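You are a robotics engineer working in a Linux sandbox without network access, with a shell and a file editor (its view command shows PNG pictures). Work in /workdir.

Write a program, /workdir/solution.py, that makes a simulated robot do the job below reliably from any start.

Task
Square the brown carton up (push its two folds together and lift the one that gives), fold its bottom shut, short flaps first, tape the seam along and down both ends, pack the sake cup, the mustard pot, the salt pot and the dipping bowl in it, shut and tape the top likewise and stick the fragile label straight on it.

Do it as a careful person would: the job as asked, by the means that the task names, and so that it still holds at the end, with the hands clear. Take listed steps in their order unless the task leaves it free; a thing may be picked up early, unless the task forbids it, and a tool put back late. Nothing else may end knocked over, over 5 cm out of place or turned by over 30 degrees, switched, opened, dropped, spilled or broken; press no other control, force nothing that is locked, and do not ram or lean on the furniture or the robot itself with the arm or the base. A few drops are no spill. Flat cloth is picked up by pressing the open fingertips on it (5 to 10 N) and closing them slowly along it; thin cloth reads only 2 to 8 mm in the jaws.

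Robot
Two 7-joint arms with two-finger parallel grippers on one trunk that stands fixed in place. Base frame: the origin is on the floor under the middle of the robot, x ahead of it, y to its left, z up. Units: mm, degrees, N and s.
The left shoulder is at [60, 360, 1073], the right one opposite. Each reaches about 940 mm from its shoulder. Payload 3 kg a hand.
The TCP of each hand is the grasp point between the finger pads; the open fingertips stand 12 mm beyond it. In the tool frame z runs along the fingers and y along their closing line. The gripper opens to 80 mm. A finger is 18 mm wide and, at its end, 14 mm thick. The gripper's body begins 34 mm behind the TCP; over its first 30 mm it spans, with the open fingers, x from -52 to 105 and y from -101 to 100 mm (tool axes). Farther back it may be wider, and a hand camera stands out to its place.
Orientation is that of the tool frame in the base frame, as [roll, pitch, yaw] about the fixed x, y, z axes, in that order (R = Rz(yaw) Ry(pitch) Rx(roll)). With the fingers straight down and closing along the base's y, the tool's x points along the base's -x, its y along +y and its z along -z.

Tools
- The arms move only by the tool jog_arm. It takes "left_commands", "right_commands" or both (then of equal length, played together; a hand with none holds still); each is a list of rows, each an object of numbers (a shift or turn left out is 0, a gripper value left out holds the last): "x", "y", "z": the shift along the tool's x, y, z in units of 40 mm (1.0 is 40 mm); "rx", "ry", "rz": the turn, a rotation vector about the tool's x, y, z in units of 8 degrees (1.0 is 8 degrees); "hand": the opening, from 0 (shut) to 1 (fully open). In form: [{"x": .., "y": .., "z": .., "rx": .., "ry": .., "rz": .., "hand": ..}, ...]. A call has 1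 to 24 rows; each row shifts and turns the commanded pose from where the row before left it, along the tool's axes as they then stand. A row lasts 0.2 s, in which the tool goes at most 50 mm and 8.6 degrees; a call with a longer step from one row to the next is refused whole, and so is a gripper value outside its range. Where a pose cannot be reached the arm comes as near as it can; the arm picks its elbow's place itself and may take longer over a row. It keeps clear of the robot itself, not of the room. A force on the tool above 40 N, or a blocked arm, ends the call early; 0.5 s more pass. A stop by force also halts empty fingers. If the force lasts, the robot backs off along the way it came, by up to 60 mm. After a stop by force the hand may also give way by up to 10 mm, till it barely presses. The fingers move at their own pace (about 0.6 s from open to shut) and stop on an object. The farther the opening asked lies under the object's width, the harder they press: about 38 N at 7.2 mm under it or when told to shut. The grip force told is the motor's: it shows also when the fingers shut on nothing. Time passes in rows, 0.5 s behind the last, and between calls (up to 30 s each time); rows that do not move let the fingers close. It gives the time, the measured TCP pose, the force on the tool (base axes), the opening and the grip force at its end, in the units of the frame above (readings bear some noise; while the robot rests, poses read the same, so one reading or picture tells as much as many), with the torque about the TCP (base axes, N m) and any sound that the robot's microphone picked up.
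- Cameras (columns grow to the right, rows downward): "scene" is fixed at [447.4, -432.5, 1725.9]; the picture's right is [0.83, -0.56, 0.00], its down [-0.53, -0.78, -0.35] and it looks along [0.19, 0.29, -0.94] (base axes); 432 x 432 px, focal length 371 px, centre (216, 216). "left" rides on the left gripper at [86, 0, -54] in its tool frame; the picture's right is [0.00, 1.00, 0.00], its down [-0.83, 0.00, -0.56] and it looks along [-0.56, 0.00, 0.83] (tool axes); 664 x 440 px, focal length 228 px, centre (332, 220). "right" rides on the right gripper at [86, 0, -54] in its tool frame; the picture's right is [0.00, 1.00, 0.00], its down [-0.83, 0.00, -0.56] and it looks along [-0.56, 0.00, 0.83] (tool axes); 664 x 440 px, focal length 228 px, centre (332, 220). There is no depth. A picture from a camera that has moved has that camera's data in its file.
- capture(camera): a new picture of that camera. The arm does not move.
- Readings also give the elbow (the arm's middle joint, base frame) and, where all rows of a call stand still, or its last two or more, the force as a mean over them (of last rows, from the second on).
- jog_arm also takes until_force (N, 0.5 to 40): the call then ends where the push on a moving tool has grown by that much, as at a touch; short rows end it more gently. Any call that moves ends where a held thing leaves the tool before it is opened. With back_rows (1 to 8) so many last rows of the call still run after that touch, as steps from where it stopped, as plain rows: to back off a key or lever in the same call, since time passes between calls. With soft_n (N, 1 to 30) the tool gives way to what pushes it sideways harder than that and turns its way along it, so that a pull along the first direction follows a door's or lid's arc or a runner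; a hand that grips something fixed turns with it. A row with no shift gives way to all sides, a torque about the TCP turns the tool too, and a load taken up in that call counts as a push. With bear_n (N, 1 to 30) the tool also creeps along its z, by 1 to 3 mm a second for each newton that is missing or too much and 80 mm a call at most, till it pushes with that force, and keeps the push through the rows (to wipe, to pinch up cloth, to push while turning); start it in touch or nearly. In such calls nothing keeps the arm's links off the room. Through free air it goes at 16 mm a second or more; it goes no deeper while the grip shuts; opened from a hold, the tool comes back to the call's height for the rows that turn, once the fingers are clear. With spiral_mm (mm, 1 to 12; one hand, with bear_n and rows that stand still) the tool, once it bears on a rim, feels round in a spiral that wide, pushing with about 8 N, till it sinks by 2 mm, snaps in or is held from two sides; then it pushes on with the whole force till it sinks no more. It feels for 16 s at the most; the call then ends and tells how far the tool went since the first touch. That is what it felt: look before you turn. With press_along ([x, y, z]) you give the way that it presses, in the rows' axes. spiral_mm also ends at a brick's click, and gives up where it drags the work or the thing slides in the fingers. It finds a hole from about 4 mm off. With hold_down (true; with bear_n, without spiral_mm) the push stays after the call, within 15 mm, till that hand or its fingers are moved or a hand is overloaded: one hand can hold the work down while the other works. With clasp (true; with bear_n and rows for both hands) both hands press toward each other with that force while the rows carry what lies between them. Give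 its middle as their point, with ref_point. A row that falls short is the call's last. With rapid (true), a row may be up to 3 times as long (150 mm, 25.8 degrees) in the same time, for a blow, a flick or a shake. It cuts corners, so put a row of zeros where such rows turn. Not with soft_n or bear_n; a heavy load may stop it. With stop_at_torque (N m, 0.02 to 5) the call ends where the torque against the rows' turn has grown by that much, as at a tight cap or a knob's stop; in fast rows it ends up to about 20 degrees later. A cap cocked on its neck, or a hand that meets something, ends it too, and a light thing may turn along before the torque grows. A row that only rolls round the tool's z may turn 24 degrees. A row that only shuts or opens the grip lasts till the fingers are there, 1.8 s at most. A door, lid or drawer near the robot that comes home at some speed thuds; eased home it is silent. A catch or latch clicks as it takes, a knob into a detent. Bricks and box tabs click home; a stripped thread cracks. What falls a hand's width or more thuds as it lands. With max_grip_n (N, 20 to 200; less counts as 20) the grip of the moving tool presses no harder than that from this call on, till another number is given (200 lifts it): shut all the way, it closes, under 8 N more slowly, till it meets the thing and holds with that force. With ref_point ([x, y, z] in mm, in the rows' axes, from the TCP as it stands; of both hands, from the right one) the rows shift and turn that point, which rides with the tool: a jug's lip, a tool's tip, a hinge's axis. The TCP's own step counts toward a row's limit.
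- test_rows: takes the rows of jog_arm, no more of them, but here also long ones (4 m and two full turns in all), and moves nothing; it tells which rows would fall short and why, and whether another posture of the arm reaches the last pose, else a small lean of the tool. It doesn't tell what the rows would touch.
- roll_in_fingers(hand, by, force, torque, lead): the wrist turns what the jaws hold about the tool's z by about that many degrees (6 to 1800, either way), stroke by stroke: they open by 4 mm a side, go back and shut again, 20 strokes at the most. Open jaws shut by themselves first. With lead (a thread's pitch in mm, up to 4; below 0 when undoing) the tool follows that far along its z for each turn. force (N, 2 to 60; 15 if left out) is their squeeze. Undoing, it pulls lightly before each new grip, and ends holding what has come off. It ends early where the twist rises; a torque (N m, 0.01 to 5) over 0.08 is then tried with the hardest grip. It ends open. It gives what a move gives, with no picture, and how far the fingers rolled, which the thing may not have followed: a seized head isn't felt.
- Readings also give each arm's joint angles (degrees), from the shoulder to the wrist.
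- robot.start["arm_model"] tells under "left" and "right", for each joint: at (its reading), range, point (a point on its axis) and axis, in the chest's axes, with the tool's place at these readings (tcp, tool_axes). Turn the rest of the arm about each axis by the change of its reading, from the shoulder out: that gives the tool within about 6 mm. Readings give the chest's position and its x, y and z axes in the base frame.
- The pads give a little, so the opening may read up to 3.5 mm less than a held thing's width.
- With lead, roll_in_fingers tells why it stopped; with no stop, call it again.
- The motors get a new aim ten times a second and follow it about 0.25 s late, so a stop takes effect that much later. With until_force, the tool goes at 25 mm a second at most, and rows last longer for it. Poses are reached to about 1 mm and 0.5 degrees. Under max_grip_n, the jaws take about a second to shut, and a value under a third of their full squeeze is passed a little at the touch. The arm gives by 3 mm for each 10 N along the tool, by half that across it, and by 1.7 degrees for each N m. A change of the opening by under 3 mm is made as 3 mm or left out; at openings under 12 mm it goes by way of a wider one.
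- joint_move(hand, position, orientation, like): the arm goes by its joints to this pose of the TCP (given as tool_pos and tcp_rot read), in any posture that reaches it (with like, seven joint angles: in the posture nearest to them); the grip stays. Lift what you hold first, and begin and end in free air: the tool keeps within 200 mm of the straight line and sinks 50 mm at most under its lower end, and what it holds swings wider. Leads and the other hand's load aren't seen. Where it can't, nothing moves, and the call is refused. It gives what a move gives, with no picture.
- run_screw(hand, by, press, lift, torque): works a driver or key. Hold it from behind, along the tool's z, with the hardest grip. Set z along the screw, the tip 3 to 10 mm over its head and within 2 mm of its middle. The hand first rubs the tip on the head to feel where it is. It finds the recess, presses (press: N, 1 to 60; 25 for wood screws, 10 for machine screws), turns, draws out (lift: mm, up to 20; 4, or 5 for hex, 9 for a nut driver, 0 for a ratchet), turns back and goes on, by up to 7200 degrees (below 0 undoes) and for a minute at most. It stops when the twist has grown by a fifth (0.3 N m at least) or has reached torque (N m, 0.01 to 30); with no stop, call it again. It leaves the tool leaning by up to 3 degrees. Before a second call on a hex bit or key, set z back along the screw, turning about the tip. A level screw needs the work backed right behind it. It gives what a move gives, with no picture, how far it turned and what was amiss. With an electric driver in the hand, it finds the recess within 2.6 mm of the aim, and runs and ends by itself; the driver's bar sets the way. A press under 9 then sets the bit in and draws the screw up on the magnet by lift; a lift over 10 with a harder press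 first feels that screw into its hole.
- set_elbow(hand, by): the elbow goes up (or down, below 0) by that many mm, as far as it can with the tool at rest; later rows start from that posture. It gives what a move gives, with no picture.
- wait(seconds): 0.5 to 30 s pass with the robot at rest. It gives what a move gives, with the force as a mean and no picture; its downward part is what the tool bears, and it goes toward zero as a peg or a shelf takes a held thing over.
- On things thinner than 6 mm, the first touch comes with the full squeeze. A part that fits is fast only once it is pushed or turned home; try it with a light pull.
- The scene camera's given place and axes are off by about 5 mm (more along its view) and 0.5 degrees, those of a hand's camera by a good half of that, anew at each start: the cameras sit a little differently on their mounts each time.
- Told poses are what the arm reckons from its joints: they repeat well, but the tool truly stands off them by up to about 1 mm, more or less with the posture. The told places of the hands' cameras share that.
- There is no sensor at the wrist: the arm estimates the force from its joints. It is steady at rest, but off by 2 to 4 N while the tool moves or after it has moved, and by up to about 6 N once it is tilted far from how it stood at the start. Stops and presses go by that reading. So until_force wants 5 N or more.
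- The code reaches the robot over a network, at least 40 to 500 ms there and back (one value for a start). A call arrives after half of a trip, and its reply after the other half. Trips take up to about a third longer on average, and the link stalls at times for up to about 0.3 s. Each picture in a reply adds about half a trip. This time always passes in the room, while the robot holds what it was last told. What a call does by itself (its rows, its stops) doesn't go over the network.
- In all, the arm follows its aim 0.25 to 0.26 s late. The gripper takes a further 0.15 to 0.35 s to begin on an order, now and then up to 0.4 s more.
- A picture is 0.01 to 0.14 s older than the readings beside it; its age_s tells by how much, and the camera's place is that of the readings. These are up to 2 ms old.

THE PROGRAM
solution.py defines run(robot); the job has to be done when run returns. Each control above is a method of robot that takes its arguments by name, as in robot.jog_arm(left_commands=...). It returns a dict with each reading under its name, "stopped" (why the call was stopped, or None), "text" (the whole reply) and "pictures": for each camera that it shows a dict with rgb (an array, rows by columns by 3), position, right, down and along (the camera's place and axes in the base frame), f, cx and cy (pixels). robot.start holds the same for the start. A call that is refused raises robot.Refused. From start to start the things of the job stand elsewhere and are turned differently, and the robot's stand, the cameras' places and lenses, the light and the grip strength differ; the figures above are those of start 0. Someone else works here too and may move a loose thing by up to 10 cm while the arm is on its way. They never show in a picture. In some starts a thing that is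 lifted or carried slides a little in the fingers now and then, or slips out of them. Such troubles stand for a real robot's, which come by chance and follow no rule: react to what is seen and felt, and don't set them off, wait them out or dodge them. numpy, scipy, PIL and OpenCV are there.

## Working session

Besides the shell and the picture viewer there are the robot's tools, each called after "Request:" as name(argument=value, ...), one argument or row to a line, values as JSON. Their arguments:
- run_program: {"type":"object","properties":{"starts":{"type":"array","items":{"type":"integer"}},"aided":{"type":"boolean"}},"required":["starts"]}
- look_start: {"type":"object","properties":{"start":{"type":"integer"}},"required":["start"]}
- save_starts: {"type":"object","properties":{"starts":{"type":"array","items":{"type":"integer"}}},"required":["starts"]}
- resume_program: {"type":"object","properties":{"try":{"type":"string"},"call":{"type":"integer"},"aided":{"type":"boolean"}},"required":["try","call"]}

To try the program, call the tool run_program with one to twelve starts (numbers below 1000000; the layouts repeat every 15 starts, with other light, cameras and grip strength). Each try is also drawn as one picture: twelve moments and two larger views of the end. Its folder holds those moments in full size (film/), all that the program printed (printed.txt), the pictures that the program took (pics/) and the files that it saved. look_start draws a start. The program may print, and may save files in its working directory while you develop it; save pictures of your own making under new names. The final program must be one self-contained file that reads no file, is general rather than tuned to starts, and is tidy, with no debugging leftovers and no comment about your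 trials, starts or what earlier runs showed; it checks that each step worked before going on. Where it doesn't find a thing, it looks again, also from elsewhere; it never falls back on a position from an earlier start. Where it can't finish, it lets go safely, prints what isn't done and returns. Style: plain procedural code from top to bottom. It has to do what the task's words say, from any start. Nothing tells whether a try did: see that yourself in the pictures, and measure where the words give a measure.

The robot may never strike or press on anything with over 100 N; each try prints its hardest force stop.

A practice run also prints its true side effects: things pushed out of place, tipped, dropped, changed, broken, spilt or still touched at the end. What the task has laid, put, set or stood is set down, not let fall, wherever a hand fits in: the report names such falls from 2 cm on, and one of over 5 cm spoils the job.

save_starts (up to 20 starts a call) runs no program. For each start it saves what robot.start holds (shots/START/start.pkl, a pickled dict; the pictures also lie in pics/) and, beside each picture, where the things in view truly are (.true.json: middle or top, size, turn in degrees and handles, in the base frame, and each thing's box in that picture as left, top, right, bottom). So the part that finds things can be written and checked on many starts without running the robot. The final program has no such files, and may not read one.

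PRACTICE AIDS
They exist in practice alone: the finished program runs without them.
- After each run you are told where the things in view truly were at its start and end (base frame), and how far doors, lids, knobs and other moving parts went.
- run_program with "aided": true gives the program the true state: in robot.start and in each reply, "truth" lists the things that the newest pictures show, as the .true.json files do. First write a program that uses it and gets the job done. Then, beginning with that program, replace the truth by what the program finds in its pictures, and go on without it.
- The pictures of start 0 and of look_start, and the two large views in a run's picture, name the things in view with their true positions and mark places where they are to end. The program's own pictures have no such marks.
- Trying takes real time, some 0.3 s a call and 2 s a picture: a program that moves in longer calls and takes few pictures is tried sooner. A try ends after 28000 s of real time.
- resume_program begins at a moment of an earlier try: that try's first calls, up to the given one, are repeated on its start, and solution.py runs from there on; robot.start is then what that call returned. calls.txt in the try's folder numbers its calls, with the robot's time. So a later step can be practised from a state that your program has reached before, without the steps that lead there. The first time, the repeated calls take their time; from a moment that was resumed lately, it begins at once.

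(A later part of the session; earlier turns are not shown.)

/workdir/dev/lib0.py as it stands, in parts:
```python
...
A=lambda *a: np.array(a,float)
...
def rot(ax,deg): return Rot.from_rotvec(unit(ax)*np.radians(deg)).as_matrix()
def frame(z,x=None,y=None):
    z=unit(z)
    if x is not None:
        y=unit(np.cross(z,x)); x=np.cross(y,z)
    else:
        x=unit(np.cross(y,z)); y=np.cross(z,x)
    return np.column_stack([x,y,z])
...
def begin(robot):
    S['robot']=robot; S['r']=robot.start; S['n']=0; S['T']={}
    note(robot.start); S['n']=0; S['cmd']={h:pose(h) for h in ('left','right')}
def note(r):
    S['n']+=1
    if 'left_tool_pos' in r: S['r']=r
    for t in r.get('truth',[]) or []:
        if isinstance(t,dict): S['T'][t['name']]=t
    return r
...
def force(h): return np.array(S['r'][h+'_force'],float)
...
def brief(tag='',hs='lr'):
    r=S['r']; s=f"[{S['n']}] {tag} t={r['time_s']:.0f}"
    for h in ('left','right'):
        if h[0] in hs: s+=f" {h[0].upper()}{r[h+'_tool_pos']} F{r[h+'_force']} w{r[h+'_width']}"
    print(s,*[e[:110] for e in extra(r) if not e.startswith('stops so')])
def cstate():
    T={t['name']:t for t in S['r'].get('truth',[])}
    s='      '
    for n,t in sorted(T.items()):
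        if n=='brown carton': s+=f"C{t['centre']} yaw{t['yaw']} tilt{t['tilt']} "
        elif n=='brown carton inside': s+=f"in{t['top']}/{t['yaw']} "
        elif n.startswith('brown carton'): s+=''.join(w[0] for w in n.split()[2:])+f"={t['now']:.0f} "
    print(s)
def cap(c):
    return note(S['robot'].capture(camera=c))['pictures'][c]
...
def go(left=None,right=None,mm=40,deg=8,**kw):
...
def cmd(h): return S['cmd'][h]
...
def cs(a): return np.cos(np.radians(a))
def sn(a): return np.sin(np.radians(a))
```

```bash
cd /workdir; cat dev/e3.py; cat dev/kin.py; cat dev/vis.py; cat dev/mont.py; cat runs/009*/calls.txt; tail -40 runs/009*/printed.txt
```

```text
GA=-55
def gunpose(roller,t,up,lam):
    f=-up*cs(lam)-t*sn(lam); b=-t*cs(lam)+up*sn(lam); n=np.cross(f,b)
    return roller+f*(GA-143)+b*33,frame(-n,y=b)
def gstate():
    for t in S['r'].get('truth',[]):
        if 'tape' in t['name']: print('      ',t)
def run(robot):
    begin(robot)
    t=S['T']['brown carton']; c=A(*t['centre']); c[2]=740
    u=rot(Z,t['yaw'])@X
    RL=frame(-Z*cs(20)+u*sn(20),x=-u)
    go(right=(A(740,-480,950),DOWN),left=(c-u*70+Z*60,RL)); cap('right')
    g=S['T']['red tape gun']; f=rot(Z,g['yaw'])@X; b=np.cross(Z,f)
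    p=A(*g['centre'])+f*GA-b*17; R=frame(-Z,y=b)
    go(right=(p+Z*60,R,50),left=(c-u*70+Z*18,RL),mm=20)
    go(right=(p,R),mm=15); brief('at')
    go(right=(p,R,0)); brief('grip'); say()
    go(right=(p+Z*100,R),mm=15); brief('lift'); print(S['r']['right_torque']); cap('right'); gstate()
    r0=A(830,-230,752.5+12)
    go(right=gunpose(r0+Z*40,-X,Z,30)); brief('over'); cap('right'); cap('left');gstate()
    go(right=gunpose(r0-Z*15,-X,Z,30),mm=4,until_force=8); brief('touch'); gstate()
    dz=cmd('right')[0][2]-gunpose(r0,-X,Z,30)[0][2]; print('dz',dz)
    r0=r0+Z*(dz-3)
    go(right=gunpose(r0,-X,Z,30)); brief('press')
    for d in (10,30,60,100,140):
        go(right=gunpose(r0-X*d,-X,Z,30),mm=5); brief(f'd{d}')
    cap('right'); cap('left'); gstate()
    for h in (10,25):
        go(right=gunpose(r0-X*140+Z*h,-X,Z,30),mm=5); brief(f'h{h}')
    cap('left'); 
    go(right=gunpose(r0-X*180+Z*25,-X,Z,30),mm=5); brief(f'far')
    cap('left'); 
    go(right=gunpose(r0-X*180,-X,Z,30),mm=5); brief(f'down')
    cap('left'); gstate()
    for l in (0,-20,-35):
        go(right=gunpose(r0-X*180,-X,Z,l),mm=10); brief(f'lam{l}')
    cap('left'); cap('right'); gstate()
    for d,h in ((200,0),(220,0),(240,0),(245,-10)):
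        go(right=gunpose(r0-X*d+Z*h,-X,Z,-36),mm=5); brief(f'd{d}')
    cap('left'); cap('right'); gstate()
import numpy as np, pickle
from lib0 import *
AM=pickle.load(open('/workdir/shots/0/start.pkl','rb'))['arm_model']
CH=A(0,0,1073.2)
def rod(k,a):
    K=np.array([[0,-k[2],k[1]],[k[2],0,-k[0]],[-k[1],k[0],0]]); return np.eye(3)+np.sin(a)*K+(1-np.cos(a))*K@K
M={h:dict(at=np.array(m['at']),pt=np.array(m['point'])+CH,ax=np.array([unit(a) for a in m['axis']]),tcp=np.array(m['tcp'])+CH,R=np.array(m['tool_axes']).T,lim=np.array(m['range'])) for h,m in AM.items()}
def fk(h,q):
    m=M[h]; R=np.eye(3); t=np.zeros(3); P=[];K=[]
    for i in range(7):
        P.append(R@m['pt'][i]+t); K.append(R@m['ax'][i])
        Q=rod(m['ax'][i],np.radians(q[i]-m['at'][i])); t=t+R@(m['pt'][i]-Q@m['pt'][i]); R=R@Q
    return R@m['tcp']+t,R@m['R'],np.array(P),np.array(K)
HOME=A(10,10,0,110,0,60,0)
def ik(h,p,R,q=None,it=60,pull=0.0):
    q=HOME.copy() if q is None else np.array(q,float); lim=M[h]['lim']
    for i in range(it):
        pp,RR,P,K=fk(h,q)
        e=np.r_[(p-pp)/300,Rot.from_matrix(R@RR.T).as_rotvec()]
        if np.linalg.norm(e)<1e-3: break
        J=np.vstack([np.cross(K,pp-P).T/300,K.T]); W=np.ones(7)
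        for _ in range(2):
            Jw=J*W; dq=np.degrees(Jw.T@np.linalg.solve(Jw@Jw.T+1e-3*np.eye(6),e))
            bad=((q<=lim[:,0]+1e-6)&(dq<0))|((q>=lim[:,1]-1e-6)&(dq>0))
            if not bad.any(): break
            W[bad]=0
        dq*=min(1,20/max(abs(dq).max(),1e-9)); q=np.clip(q+dq,lim[:,0],lim[:,1])
    return q,np.linalg.norm(e)*300
def margin(h,q):
    l=M[h]['lim'].copy(); l[3,0]=27
    return min((q-l[:,0]).min(),(l[:,1]-q).min())
def track(h,poses,q=None):
    q=HOME.copy() if q is None else q; out=[]
    cur=fk(h,q)[:2]
    for b in poses:
        worst=0;mg=99
        for p,R,_ in interp(cur,b,nsteps(cur,b,40,8)):
            q,e=ik(h,p,R,q); worst=max(worst,e); mg=min(mg,margin(h,q))
        out.append((q,worst,mg)); cur=b
    return out
if __name__=='__main__':
    print(fk('right',[59,37,-27,118,-29,6,69])[0],fk('left',[35,58,-32,69,-1,59,93])[0])
    # top taping: travel direction angle td, box centre, grip tilt g
    def gunpose(roller,t,up,lam,g,ga=-60):
        f=-up*cs(lam)-t*sn(lam); b=-t*cs(lam)+up*sn(lam); n=np.cross(f,b)
        R=frame(-n*cs(g)+f*sn(g),y=b)
        return roller+f*(ga-143)+b*33,R
    for g in (0,30,50):
      for c in (A(680,-100,840),A(680,-280,840)):
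        for td in (180,150,120,90,60):
            t=rot(Z,td)@X
            P=[gunpose(c-t*117+Z*40,t,Z,10,g),gunpose(c-t*117-Z*50,t,Z,10,g),gunpose(c-t*105+Z*12,t,Z,15,g),gunpose(c+t*105+Z*12,t,Z,50,g),gunpose(c+t*117-Z*60,t,Z,50,g)]
            o=track('right',P)
            print(g,c[1],td,' | '.join(f"{e:.0f}/{m:.0f}" for q,e,m in o),o[1][0].round(),o[4][0].round(),P[4][0].round())
import numpy as np, cv2, json
from PIL import Image
def load(p):
    p=p[:-4] if p.endswith('.png') else p
    d=json.load(open(p+'.json'))
    for k in ('position','right','down','along'): d[k]=np.array(d[k],float)
    d['rgb']=np.array(Image.open(p+'.png').convert('RGB')); return d
def proj(c,P):
    d=np.asarray(P,float)-c['position']; z=d@c['along']
    return np.stack([c['cx']+c['f']*(d@c['right'])/z,c['cy']+c['f']*(d@c['down'])/z],-1)
def ray(c,u,v):
    d=c['along']+c['right']*(u-c['cx'])/c['f']+c['down']*(v-c['cy'])/c['f']; return d/np.linalg.norm(d)
def onz(c,u,v,z):
    d=ray(c,u,v); return c['position']+d*(z-c['position'][2])/d[2]
def rect(c,o,a,b,ar,br,s,grid=20):
    """columns along a, rows along -b"""
    aa=np.arange(ar[0],ar[1],1/s); bb=np.arange(br[1],br[0],-1/s)
    P=np.asarray(o,float)+aa[None,:,None]*a+bb[:,None,None]*b
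    uv=(proj(c,P)-.5).astype(np.float32)
    uv[(P-c['position'])@c['along']<1]=-1
    im=cv2.remap(c['rgb'],uv[...,0],uv[...,1],cv2.INTER_CUBIC)
    if grid:
        ov=im.copy()
        for t in range(int(np.ceil(ar[0]/grid))*grid,int(ar[1]),grid):
            x=int((t-ar[0])*s); cv2.line(ov,(x,0),(x,im.shape[0]),(0,255,255),1)
        for t in range(int(np.ceil(br[0]/grid))*grid,int(br[1]),grid):
            y=int((br[1]-t)*s); cv2.line(ov,(0,y),(im.shape[1],y),(0,255,255),1)
        im=cv2.addWeighted(im,.75,ov,.25,0)
        for t in range(int(np.ceil(ar[0]/grid))*grid,int(ar[1]),grid):
            cv2.putText(im,str(t),(int((t-ar[0])*s)+1,10),0,.35,(255,255,0),1)
        for t in range(int(np.ceil(br[0]/grid))*grid,int(br[1]),grid):
            cv2.putText(im,str(t),(0,int((br[1]-t)*s)-1),0,.35,(255,255,0),1)
    return im
def save(im,n='a'): Image.fromarray(im).save(f'/workdir/v/{n}.png')
def tri(obs):
    M=np.zeros((3,3));b=np.zeros(3)
    for c,u,v in obs:
        d=ray(c,u,v); Q=np.eye(3)-np.outer(d,d); M+=Q; b+=Q@c['position']
    return np.linalg.solve(M,b)
#!/usr/bin/env python3
"""mont.py out cols scale files... ; file may be name:x0,y0,x1,y1 ; suffix @r rotates 180"""
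import sys
from PIL import Image, ImageDraw
out,cols,sc=sys.argv[1],int(sys.argv[2]),float(sys.argv[3])
ims=[]
for f in sys.argv[4:]:
    r=f.endswith('@r'); f=f[:-2] if r else f
    n,_,c=f.partition(':'); im=Image.open(n).convert('RGB')
    if c: im=im.crop(tuple(map(int,c.split(','))))
    im=im.resize((int(im.width*sc),int(im.height*sc)),Image.BICUBIC)
    if r: im=im.rotate(180)
    ImageDraw.Draw(im).text((3,3),n.split('/')[-1],fill=(255,255,0),stroke_width=1,stroke_fill=(0,0,0)); ims.append(im)
w=max(i.width for i in ims);h=max(i.height for i in ims)
W=Image.new('RGB',(w*min(cols,len(ims)),h*((len(ims)+cols-1)//cols)))
for k,i in enumerate(ims): W.paste(i,((k%cols)*w,(k//cols)*h))
W.save('/workdir/v/'+out+'.png'); print(W.size)
1 3.1 s jog_arm
2 4.3 s jog_arm
3 6.8 s jog_arm
4 7.0 s capture
5 10.6 s jog_arm
6 12.9 s jog_arm
7 18.6 s jog_arm
8 20.5 s jog_arm
9 22.8 s jog_arm
10 25.1 s jog_arm
11 29.8 s jog_arm
12 31.5 s jog_arm
13 34.0 s jog_arm
14 34.2 s capture
15 36.0 s jog_arm
16 37.7 s jog_arm
17 37.9 s capture
18 43.5 s jog_arm
19 43.7 s capture
20 44.0 s capture
[2] down t=4 L[737.4, 55.5, 752.3] F[-1.0, -0.4, 4.5] w49.6 R[717.1, -340.8, 752.9] F[0.7, -1.6, 0.2] w50.0
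[3] push t=7 L[739.6, 34.4, 752.6] F[2.3, 24.8, 4.0] w50.0 R[717.3, -342.6, 753.0] F[-0.7, -25.1, 1.6] w50.0
      C[731.0, -79.0, 742.0] yaw-93.0 tilt0 bbf=0 btf=0 bw=178 fbf=0 ftf=0 in[687.0, -77.0, 818.0]/-93.0 lbf=0 ltf=0 lw=2 
[5] (27, 22, 3) t=11 L[736.0, 18.9, 846.3] F[-0.4, 4.2, 0.0] w50.0 R[718.0, -328.3, 803.4] F[-0.7, -4.7, -0.9] w50.0
      C[729.0, -84.0, 788.0] yaw-93.0 tilt26 bbf=0 btf=0 bw=132 fbf=0 ftf=0 in[683.0, -115.0, 857.0]/-93.0 lbf=0 ltf=0 lw=48 
[6] (45, 45, 1, 25, 10) t=13 L[734.4, -15.0, 896.6] F[1.5, 2.5, 0.0] w50.0 R[719.6, -295.8, 852.2] F[-0.3, -4.1, 0.8] w50.0
      C[729.0, -102.0, 815.0] yaw-93.0 tilt44 bbf=0 btf=0 bw=90 fbf=0 ftf=0 in[681.0, -154.0, 869.0]/-93.0 lbf=0 ltf=0 lw=90 
[8] (45, 45, 1, 25, 10, 1.0) t=20 L[535.0, -113.3, 895.8] F[-1.1, -0.3, -1.9] w50.0 R[789.5, -231.8, 851.9] F[2.0, -0.8, 0.0] w50.0
      C[615.0, -150.0, 815.0] yaw-25.0 tilt44 bbf=0 btf=0 bw=90 fbf=0 ftf=0 in[644.0, -213.0, 870.0]/-25.0 lbf=0 ltf=0 lw=90 
[9] (62, 62, 1, 30, 20, 1) t=23 L[579.5, -134.0, 931.6] F[-1.1, -0.9, -1.0] w50.0 R[757.8, -217.1, 876.7] F[1.4, -2.7, 0.7] w50.0
      C[638.0, -162.0, 834.0] yaw-25.0 tilt61 bbf=0 btf=0 bw=56 fbf=0 ftf=0 in[680.0, -230.0, 871.0]/-25.0 lbf=0 ltf=0 lw=124 
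[10] (45, 45, 1, 25, 10, 1) t=25 L[535.0, -113.2, 895.5] F[-0.8, -0.8, -0.2] w50.0 R[789.5, -231.8, 852.0] F[0.5, -2.4, 0.0] w50.0
      C[615.0, -150.0, 814.0] yaw-25.0 tilt44 bbf=0 btf=0 bw=90 fbf=0 ftf=0 in[644.0, -213.0, 869.0]/-25.0 lbf=0 ltf=0 lw=90 
[11] (2, 88, 1, 30, 0, 1, 1) t=30 L[546.6, -118.9, 755.0] F[-0.9, -2.3, 0.5] w50.0 R[765.7, -220.9, 899.0] F[0.7, -2.0, 1.7] w50.0 stopped in row 19 (left hand): the force on the tool passed its limit at 53 N (the readings are from after the
      C[670.0, -178.0, 742.0] yaw-25.0 tilt0 bbf=0 btf=0 bw=85 fbf=0 ftf=0 in[651.0, -219.0, 818.0]/-25.0 lbf=0 ltf=0 lw=95 
[11]  t=29.8 stop=stopped in row 19 (left hand): the force on the tool passed its limit at 53 N (the readings are from after the stop); the commanded pose is now the measured one
     l [546.6, -118.9, 755.0] [179.5, 30.7, 154.8] F [-0.9, -2.3, 0.5] w 50.0 0.2 q [65, 51, -20, 110, -2, -6, 33]
     r [765.7, -220.9, 899.0] [179.9, 0.0, -24.9] F [0.7, -2.0, 1.7] w 50.0 0.1 q [-7, 44, 24, 84, -19, 57, -134]
[12] left off t=32 L[511.7, -103.4, 762.8] F[-0.4, -1.4, -1.4] w50.0 R[765.6, -221.0, 898.7] F[-0.2, -1.7, 2.1] w50.0
      C[659.0, -173.0, 742.0] yaw-25.0 tilt0 bbf=0 btf=0 bw=90 fbf=0 ftf=0 in[640.0, -213.0, 818.0]/-25.0 lbf=0 ltf=0 lw=90 
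      C[651.0, -169.0, 742.0] yaw-25.0 tilt0 bbf=0 btf=0 bw=93 fbf=0 ftf=0 in[632.0, -210.0, 819.0]/-25.0 lbf=0 ltf=0 lw=87 
[15] press t=36 L[605.2, -146.7, 911.9] F[-2.9, 0.1, 7.4] w66.0 R[765.8, -221.3, 899.0] F[2.3, -2.3, 1.4] w50.0
      C[650.0, -169.0, 742.0] yaw-25.0 tilt0 bbf=0 btf=0 bw=94 fbf=0 ftf=0 in[631.0, -209.0, 818.0]/-25.0 lbf=0 ltf=0 lw=86 rtf=-0 
[16] right off t=38 L[605.7, -146.9, 911.9] F[-1.0, -1.4, 6.9] w66.0 R[781.3, -229.5, 959.3] F[0.0, -0.6, 0.6] w0.0
      C[650.0, -169.0, 742.0] yaw-25.0 tilt0 bbf=0 btf=0 bw=94 fbf=0 ftf=0 in[631.0, -209.0, 818.0]/-25.0 lbf=0 ltf=0 lw=86 rtf=-0 
[18]  t=43.5 stop=None
     l [605.8, -147.0, 911.9] [-179.9, 25.4, 154.8] F [-1.1, -3.8, 6.9] w 66.0 0.0 q [58, 37, -16, 100, 2, 21, 20]
     r [459.8, -266.6, 841.8] [-179.4, 80.3, -114.6] F [-3.8, -2.6, -3.8] w 0.0 33.4 q [-44, 25, 28, 151, 96, 68, -175]
      C[650.0, -169.0, 742.0] yaw-25.0 tilt0 bbf=0 btf=0 bw=94 fbf=0 ftf=0 in[631.0, -209.0, 818.0]/-25.0 lbf=0 ltf=0 lw=86 rtf=-0 
```

```bash
cd /workdir; ls runs/009*/ runs/009*/pics runs/009*/film; cat shots/13/pics/*scene*.true.json | head -150
```

```text
runs/009_start13/:
calls.txt
film
film.png
pics
printed.txt
solution.py

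runs/009_start13/film:
00_0s.png
01_7s.png
02_7s.png
03_13s.png
04_19s.png
05_25s.png
06_32s.png
07_34s.png
08_38s.png
09_43s.png
10_44s.png
11_44s.png

runs/009_start13/pics:
000_left.json
000_left.png
000_right.json
000_right.png
000_scene.json
000_scene.png
005_scene.json
005_scene.png
019_scene.json
019_scene.png
022_scene.json
022_scene.png
025_right.json
025_right.png
026_scene.json
026_scene.png
{"time_s": 0.0, "things": [{"name": "brown carton", "centre": [731.0, -73.0, 742.0], "size": [210.0, 101.0, 4.0], "yaw": -93.0, "tilt": 0, "foot_top_z": [740.0, 743.0]}, {"name": "sake cup", "centre": [625.0, 235.0, 760.0], "size": [51.0, 51.0, 41.0], "yaw": 134.0, "tilt": 0, "foot_top_z": [740.0, 781.0], "box": [139, 328, 155, 341]}, {"name": "brown carton inside", "top": [686.0, -71.0, 818.0], "size": [198.0, 138.0], "yaw": -93.0}, {"name": "mustard pot", "centre": [718.0, 243.0, 761.0], "size": [55.0, 55.0, 43.0], "yaw": -49.0, "tilt": 0, "foot_top_z": [740.0, 783.0], "box": [109, 289, 135, 311]}, {"name": "salt pot", "centre": [894.0, 91.0, 759.0], "size": [55.0, 55.0, 39.0], "yaw": -24.0, "tilt": 0, "foot_top_z": [740.0, 779.0], "box": [141, 196, 165, 220]}, {"name": "dipping bowl", "centre": [649.0, 121.0, 757.0], "size": [55.0, 55.0, 35.0], "yaw": 172.0, "tilt": 0, "foot_top_z": [740.0, 775.0], "box": [174, 293, 200, 320]}, {"name": "fragile label", "centre": [862.0, 282.0, 815.0], "size": [76.0, 114.0, 0.0], "yaw": -81.0, "tilt": 0, "foot_top_z": [814.0, 816.0], "box": [46, 217, 103, 277]}, {"name": "brown carton back bottom flap", "centre": [634.0, -218.0, 751.0], "handles": [[602.0, -250.0, 751.0]], "moves": "turns", "axis": [-0.05, -1.0, 0.0], "pivot": [672.0, -220.0, 751.0], "now": 0.0, "shut_open": [90.0, 0.0], "box": [276, 230, 370, 278]}, {"name": "brown carton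 front bottom flap", "centre": [642.0, -68.0, 742.0], "handles": [[614.0, -33.0, 742.0]], "moves": "turns", "axis": [0.05, 1.0, 0.0], "pivot": [680.0, -71.0, 742.0], "now": 0.0, "shut_open": [90.0, 0.0], "box": [219, 249, 312, 306]}, {"name": "brown carton left bottom flap", "centre": [648.0, -39.0, 748.0], "handles": [[617.0, -61.0, 749.0]], "moves": "turns", "axis": [-0.05, -1.0, 0.03], "pivot": [686.0, -41.0, 748.0], "now": 0.0, "shut_open": [90.0, 0.0], "box": [216, 248, 289, 304]}, {"name": "brown carton back wall", "centre": [723.0, -223.0, 751.0], "moves": "turns", "axis": [-1.0, 0.05, 0.0], "pivot": [717.0, -328.0, 749.0], "now": 178.0, "shut_open": [90.0, 0.0], "box": [255, 180, 336, 250]}, {"name": "brown carton left wall", "centre": [733.0, -43.0, 748.0], "moves": "turns", "axis": [-1.0, 0.05, 0.0], "pivot": [728.0, -118.0, 749.0], "now": 2.0, "shut_open": [90.0, 0.0], "box": [198, 213, 274, 274]}, {"name": "brown carton back top flap", "centre": [811.0, -228.0, 751.0], "handles": [[841.0, -229.0, 751.0]], "moves": "turns", "axis": [0.05, 1.0, 0.0], "pivot": [773.0, -226.0, 751.0], "now": 0.0, "shut_open": [90.0, 0.0], "box": [243, 156, 332, 211]}, {"name": "label feeder", "centre": [887.0, 286.0, 777.0], "size": [120.0, 118.0, 75.0], "yaw": -81.0, "tilt": 0, "foot_top_z": [740.0, 815.0], "box": [32, 203, 111, 280]}, {"name": "brown carton left top flap", "centre": [817.0, -48.0, 748.0], "handles": [[847.0, -49.0, 748.0]], "moves": "turns", "axis": [0.05, 1.0, -0.03], "pivot": [779.0, -46.0, 748.0], "now": 0.0, "shut_open": [90.0, 0.0], "box": [187, 187, 255, 237]}, {"name": "brown carton front top flap", "centre": [820.0, -78.0, 742.0], "handles": [[849.0, -80.0, 742.0]], "moves": "turns", "axis": [-0.05, -1.0, 0.0], "pivot": [781.0, -76.0, 742.0], "now": 0.0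, "shut_open": [90.0, 0.0], "box": [186, 187, 256, 228]}]}
```

View /workdir/runs/009_start13/film.png

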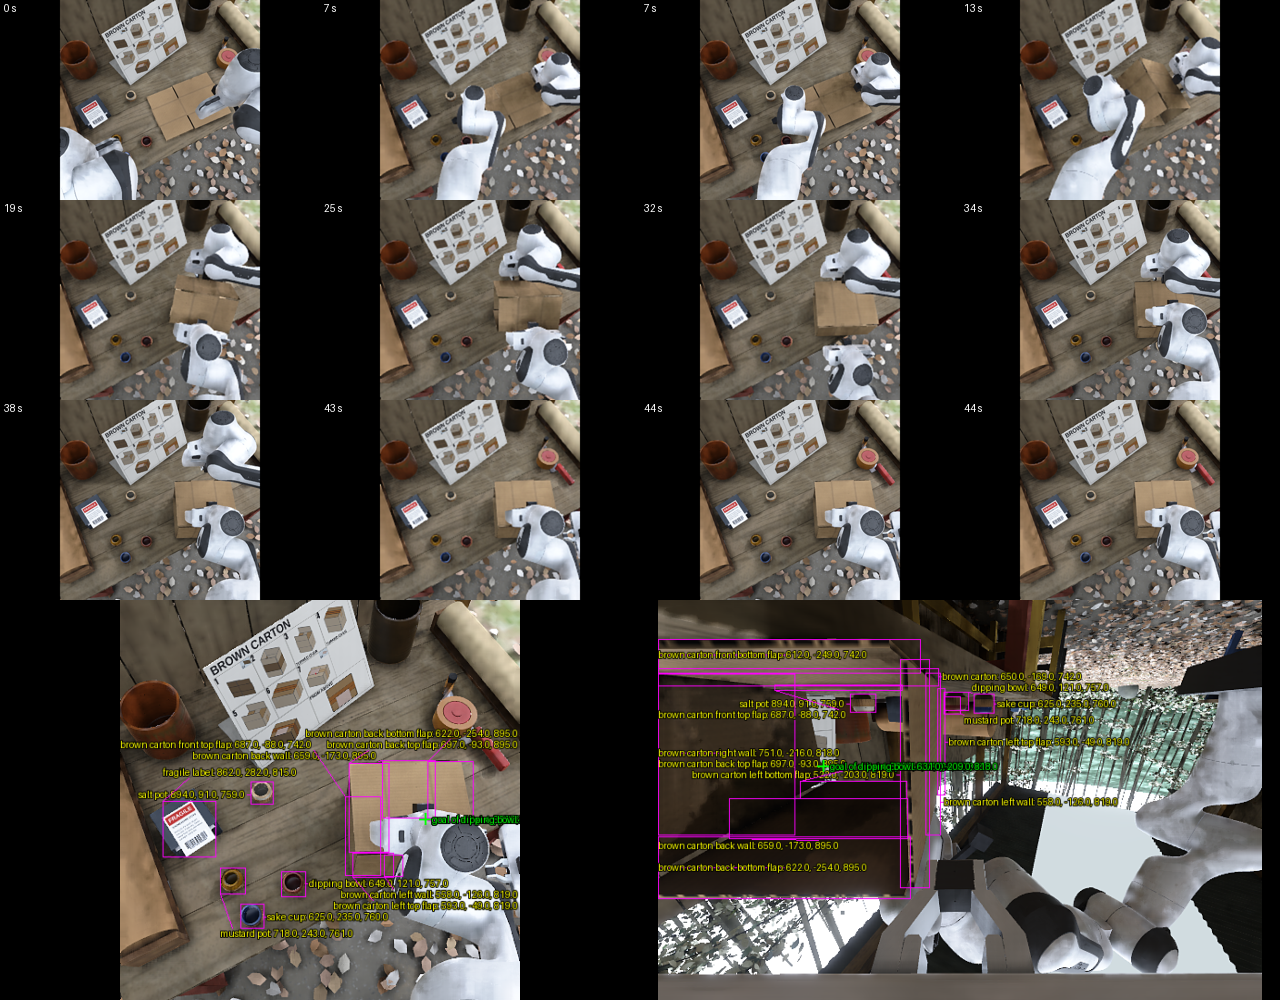

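```bash
cd /workdir; ls -t v | head -40; ls runs/002*/pics runs/003*/pics
```

```text
a.png
b.png
scenes2.png
scenes1.png
scenes0.png
runs/002_start4/pics:
000_left.json
000_left.png
000_right.json
000_right.png
000_scene.json
000_scene.png
003_right.json
003_right.png
004_left.json
004_left.png
006_right.json
006_right.png
007_left.json
007_left.png
009_right.json
009_right.png
013_right.json
013_right.png
015_right.json
015_right.png
018_right.json
018_right.png
020_right.json
020_right.png
023_scene.json
023_scene.png

runs/003_start4/pics:
000_left.json
000_left.png
000_right.json
000_right.png
000_scene.json
000_scene.png
002_right.json
002_right.png
003_left.json
003_left.png
005_right.json
005_right.png
006_left.json
006_left.png
009_left.json
009_left.png
013_right.json
013_right.png
015_right.json
015_right.png
019_right.json
019_right.png
021_right.json
021_right.png
023_right.json
023_right.png
026_right.json
026_right.png
027_scene.json
027_scene.png
```

```bash
cd /workdir; python3 dev/mont.py a 3 0.6 runs/002*/pics/0{03,04,06,07,09,13,15,18,20}_*t.png runs/003*/pics/0{02,03,05,06,09,13}_*t.png
```

```text
(1194, 1320)
```

View /workdir/v/a.png

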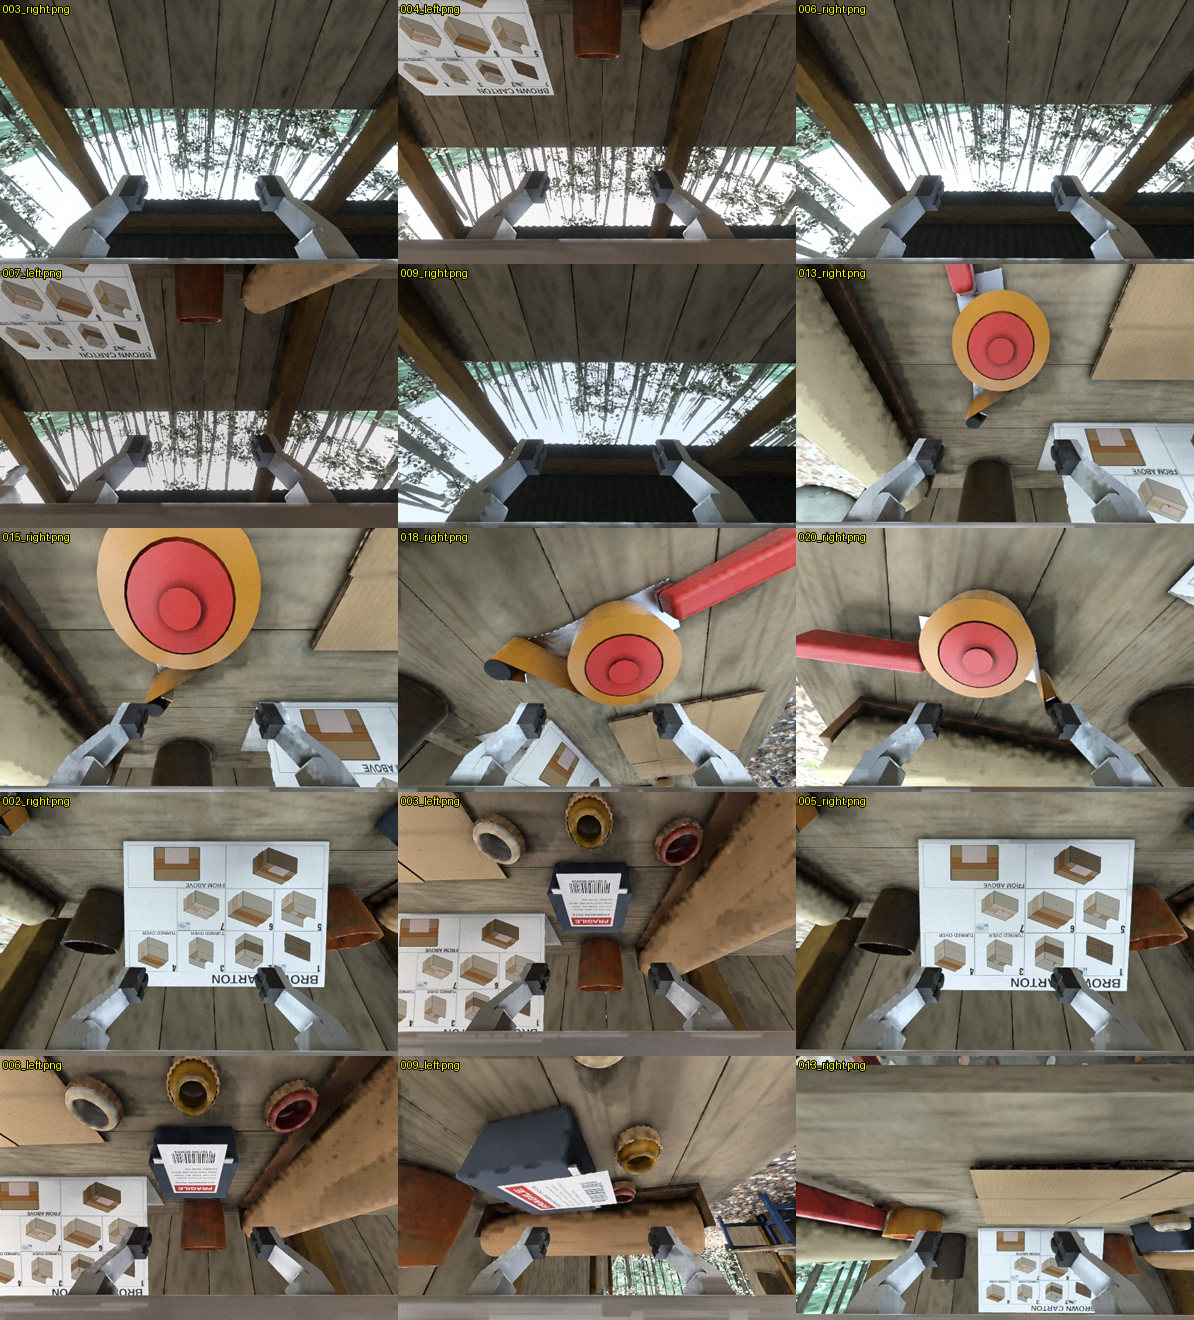

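```bash
cd /workdir/dev; cat >> lib0.py <<'E'
def lean(d,t,cam=-1):
    """tool leaning t degrees from straight down toward d; camera on the trailing side"""
    return frame(-Z*cs(t)+d*sn(t),y=np.cross(Z,d)*-cam)
def tip(p,R,w=None,off=(0,0,12)):
    return (np.asarray(p,float)-R@A(*off),R,w)
E
cat > e5.py <<'E'
def run(robot):
    begin(robot)
    u=rot(Z,-25)@X; v=np.cross(Z,u); C=A(650,-169,740); O=C-v*47
    L=lambda a,b,c: O+u*a+v*b+Z*c
    p,R=cmd('left'); go(left=(p-u*10,R),mm=4); cap('right'); cstate()
    RR=lean(v,80)
    def arc(s,a,r=50):
        # finger side 14 from the axis
        return tip(L(s*(105-r*sn(a)+17*max(cs(a),0)),-r*cs(a)-3.5*sn(a),100),RR)
    go(right=[tip(L(-135,-100,100),RR),tip(L(-135,-55,100),RR)],mm=15); brief('at','r')
    for top in (90,120):
        go(right=[arc(-1,a) for a in range(0,top+1,15)],mm=10); brief(f'left {top}'); cap('right'); cstate()
        go(right=[arc(-1,a) for a in range(top,-1,-15)],mm=15); brief('back'); cap('right'); cstate()
        note(robot.wait(seconds=5)); cap('right'); cstate()
    go(right=[tip(L(-135,-100,100),RR),tip(L(135,-100,100),RR),tip(L(135,-55,100),RR)],mm=25); brief('at','r'); cap('right'); cstate()
    for top in (135,):
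        go(right=[arc(1,a) for a in range(0,top+1,15)],mm=10); brief(f'right {top}'); cap('right'); cstate()
        go(right=[arc(1,a) for a in range(top,-1,-15)],mm=15); brief('back'); cap('right'); cstate()
    go(right=[tip(L(120,-100,100),RR),tip(L(0,-140,130),RR)],mm=25); cap('right'); cstate()
    note(robot.wait(seconds=20)); cap('right'); cstate()
E
./mk lib0.py e5.py
```

```text
built
```

Request:
resume_program(
  try="009_start13",
  call=20,
  aided=true,
)

```text
start 13: the program ran to its end; ended at 110 s after 25 calls; force stops 1, the hardest at 53 N; side effects: none; picture: runs/010_start13/film.png
truly, at the start (base frame, mm): brown carton middle [731.0, -73.0, 742.0], turned -93.0 degrees; sake cup middle [625.0, 235.0, 760.0], turned 134.0 degrees; brown carton inside top [686.0, -71.0, 818.0], turned -93.0 degrees; mustard pot middle [718.0, 243.0, 761.0], turned -49.0 degrees; salt pot middle [894.0, 91.0, 759.0], turned -24.0 degrees; dipping bowl middle [649.0, 121.0, 757.0], turned 172.0 degrees; fragile label middle [862.0, 282.0, 815.0], turned -81.0 degrees; brown carton back bottom flap middle [634.0, -218.0, 751.0], turned to 0.0 degrees (shut 90.0, open 0.0); brown carton front bottom flap middle [642.0, -68.0, 742.0], turned to 0.0 degrees (shut 90.0, open 0.0); brown carton left bottom flap middle [648.0, -39.0, 748.0], turned to 0.0 degrees (shut 90.0, open 0.0); brown carton back wall middle [723.0, -223.0, 751.0], turned to 178.0 degrees (shut 90.0, open 0.0); brown carton left wall middle [733.0, -43.0, 748.0], turned to 2.0 degrees (shut 90.0, open 0.0); brown carton back top flap middle [811.0, -228.0, 751.0], turned to 0.0 degrees (shut 90.0, open 0.0); label feeder middle [887.0, 286.0, 777.0], turned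 -81.0 degrees; brown carton left top flap middle [817.0, -48.0, 748.0], turned to 0.0 degrees (shut 90.0, open 0.0); brown carton front top flap middle [820.0, -78.0, 742.0], turned to 0.0 degrees (shut 90.0, open 0.0)
truly, at the end (base frame, mm): brown carton middle [680.0, -108.0, 742.0], turned -17.0 degrees; sake cup middle [625.0, 235.0, 760.0], turned 134.0 degrees; brown carton inside top [666.0, -150.0, 818.0], turned -17.0 degrees; mustard pot middle [718.0, 243.0, 761.0], turned -49.0 degrees; salt pot middle [894.0, 91.0, 759.0], turned -24.0 degrees; dipping bowl middle [649.0, 121.0, 757.0], turned 172.0 degrees; fragile label middle [862.0, 282.0, 815.0], turned -81.0 degrees; brown carton left bottom flap middle [595.0, -170.0, 805.0], turned to 0.5 degrees (shut 90.0, open 0.0); brown carton left wall middle [621.0, -89.0, 805.0], turned to 53.6 degrees (shut 90.0, open 0.0); brown carton back bottom flap middle [738.0, -219.0, 866.0], turned to 0.0 degrees (shut 90.0, open 0.0); brown carton back wall middle [764.0, -134.0, 866.0], turned to 126.4 degrees (shut 90.0, open 0.0); brown carton left top flap middle [646.0, -8.0, 805.0], turned to 0.0 degrees (shut 90.0, open 0.0); brown carton front bottom flap middle [653.0, -193.0, 742.0], turned to 0.0 degrees (shut 90.0, open 0.0); brown carton back top flap middle [791.0, -50.0, 866.0], turned to 0.0 degrees (shut 90.0, open 0.0); brown carton front top flap middle [706.0, -23.0, 742.0], turned to 0.1 degrees (shut 90.0, open 0.0); brown carton right bottom flap middle [798.0, -234.0, 803.0], turned to 0.1 degrees (shut 90.0, open 0.0)
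truly, parts that move: brown carton back bottom flap turns from 90 (shut) to 0 (open) degrees: 0 at the start, 0 to 0 on the way, 0 at the end; brown carton front bottom flap turns from 90 (shut) to 0 (open) degrees: 0 at the start, 0 to 0 on the way, 0 at the end; brown carton left bottom flap turns from 90 (shut) to 0 (open) degrees: 0 at the start, 0 to 0.5 on the way, 0.5 at the end; brown carton back wall turns from 90 (shut) to 0 (open) degrees: 178 at the start, 55.5 to 178 on the way, 126.4 at the end; brown carton left wall turns from 90 (shut) to 0 (open) degrees: 2 at the start, 2 to 124.5 on the way, 53.6 at the end; brown carton back top flap turns from 90 (shut) to 0 (open) degrees: 0 at the start, 0 to 0 on the way, 0 at the end; brown carton left top flap turns from 90 (shut) to 0 (open) degrees: 0 at the start, 0 to 0 on the way, 0 at the end; brown carton front top flap turns from 90 (shut) to 0 (open) degrees: 0 at the start, 0 to 0.1 on the way, 0.1 at the end
      C[650.0, -169.0, 742.0] yaw-25.0 tilt0 bbf=0 btf=0 bw=90 fbf=0 ftf=0 in[631.0, -209.0, 818.0]/-25.0 lbf=0 ltf=0 lw=90 rtf=-0 
[3] at t=48 R[478.7, -214.4, 841.4] F[-4.4, -2.6, -4.1] w0.0
[4] left 90 t=51 L[595.9, -142.5, 907.1] F[-0.5, -3.3, -0.6] w66.0 R[574.0, -201.0, 841.3] F[-3.9, -2.4, -3.9] w0.0
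      C[667.0, -137.0, 742.0] yaw-11.0 tilt0 bbf=0 btf=0 bw=121 fbf=0 ftf=0 in[658.0, -181.0, 818.0]/-11.0 lbf=0 ltf=0 lw=59 rbf=0 
[6] back t=54 L[596.0, -142.4, 906.9] F[-0.2, -3.4, -0.8] w66.0 R[493.7, -215.7, 841.7] F[-2.7, -3.4, -3.4] w0.0
      C[667.0, -137.0, 742.0] yaw-11.0 tilt0 bbf=0 btf=0 bw=121 fbf=0 ftf=0 in[658.0, -181.0, 818.0]/-11.0 lbf=0 ltf=0 lw=59 rw=59 
      C[667.0, -137.0, 742.0] yaw-11.0 tilt0 bbf=0 btf=0 bw=121 fbf=0 ftf=0 lbf=0 ltf=0 lw=59 rbf=0 rw=59 
[10] left 120 t=64 L[596.0, -142.3, 907.0] F[-0.3, -3.5, -0.7] w66.0 R[578.1, -175.8, 841.2] F[-3.1, -2.6, -4.9] w0.0
      C[672.0, -115.0, 742.0] yaw-17.0 tilt0 bbf=0 btf=0 bw=126 fbf=0 ftf=0 lbf=0 ltf=0 lw=54 rbf=0 rw=54 
[12] back t=67 L[596.0, -142.4, 906.9] F[-0.2, -3.4, -0.7] w66.0 R[493.4, -215.2, 841.8] F[-3.6, -2.7, -4.0] w0.0
      C[672.0, -115.0, 742.0] yaw-17.0 tilt0 bbf=0 btf=0 bw=126 fbf=0 ftf=0 in[659.0, -158.0, 818.0]/-17.0 lbf=0 ltf=0 lw=54 rbf=0 
      C[672.0, -115.0, 742.0] yaw-17.0 tilt0 bbf=0 btf=0 bw=126 fbf=0 ftf=0 lbf=0 ltf=0 lw=54 rbf=0 rw=54 
[16] at t=78 R[723.7, -329.1, 841.3] F[-3.7, -2.5, -4.3] w0.0
      C[672.0, -115.0, 742.0] yaw-17.0 tilt0 bbf=0 btf=0 bw=126 fbf=0 lbf=0 ltf=0 lw=54 rbf=0 rw=54 
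[18] right 135 t=82 L[596.0, -142.3, 907.0] F[-0.5, -2.5, -0.4] w66.0 R[701.4, -221.2, 840.7] F[-4.2, -3.4, -4.3] w0.0
      C[680.0, -108.0, 742.0] yaw-17.0 tilt0 bbf=0 btf=0 bw=126 fbf=0 in[666.0, -150.0, 819.0]/-17.0 lbf=0 ltf=0 lw=54 rbf=0 rw=54 
[20] back t=86 L[596.0, -142.4, 907.1] F[-0.6, -2.6, -0.4] w66.0 R[714.0, -318.0, 841.1] F[-4.6, -2.7, -4.4] w0.0
      C[680.0, -108.0, 742.0] yaw-17.0 tilt0 bbf=0 bw=126 fbf=0 in[666.0, -150.0, 818.0]/-17.0 lbf=0 ltf=0 lw=54 rbf=0 rw=54 
      C[680.0, -108.0, 742.0] yaw-17.0 tilt0 bbf=0 btf=0 bw=126 fbf=0 ftf=0 in[666.0, -150.0, 818.0]/-17.0 lbf=0 ltf=0 lw=54 rbf=0 
      C[680.0, -108.0, 742.0] yaw-17.0 tilt0 bbf=0 btf=0 bw=126 fbf=0 ftf=0 in[666.0, -150.0, 818.0]/-17.0 lbf=0 ltf=0 lw=54 rbf=0
```

```bash
cd /workdir; ls runs/010*/pics | grep png; python3 dev/mont.py a 2 0.9 $(ls runs/010*/pics/*right.png | sed -n '2,5p' | sed 's/$/@r/')
```

```text
028_scene.png
030_right.png
034_right.png
036_right.png
039_right.png
041_right.png
044_right.png
047_right.png
049_right.png
052_right.png
054_right.png
057_right.png
060_right.png
(1194, 792)
```

View /workdir/v/a.png

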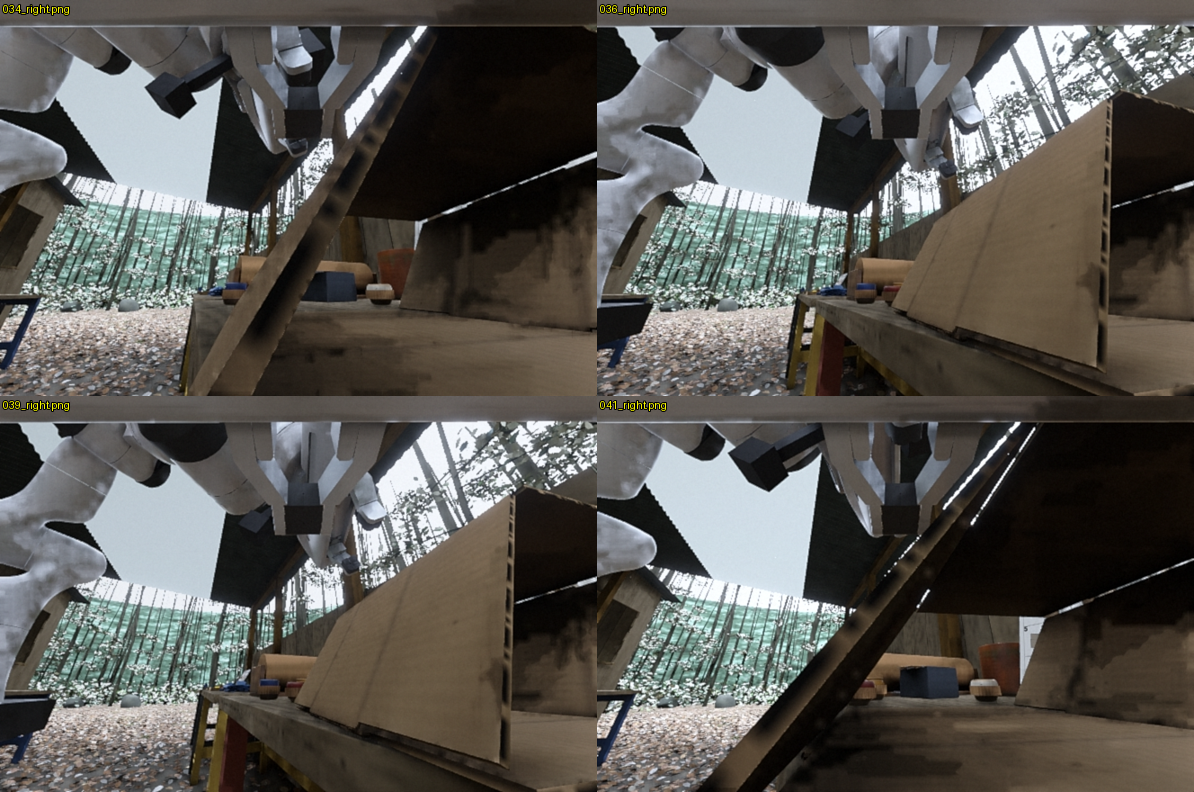

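```bash
cd /workdir/dev; cat > e5.py <<'E'
def run(robot):
    begin(robot)
    u=rot(Z,-25)@X; v=np.cross(Z,u); C=A(650,-169,740); O=C-v*47
    L=lambda a,b,c: O+u*a+v*b+Z*c
    def F(tag):
        print(tag,' '.join(f"{h[0]}:({force(h)@u:.1f},{force(h)@v:.1f},{force(h)[2]:.1f})" for h in ('left','right')),end=''); cstate()
    p,R=cmd('left'); go(left=(p-u*10-Z*6,R),mm=4); cap('right'); F('start')
    RR=lean(v,80)
    def arc(s,a,r=62):
        return tip(L(s*(105-r*sn(a)+17*max(cs(a),0)),-r*cs(a)-3.5*sn(a),100),RR)
    go(right=[tip(L(135,-100,100),RR),tip(L(135,-62,100),RR)],mm=25); cap('right'); F('at')
    for a in (0,3,6,9,12,18,25,35,45,60,75,90):
        go(right=arc(1,a),mm=5); F(f'a{a}')
    cap('right')
    for a in (75,60,45,30,10):
        go(right=arc(1,a),mm=5); F(f'b{a}')
    cap('right')
E
./mk lib0.py e5.py
```

```text
built
```

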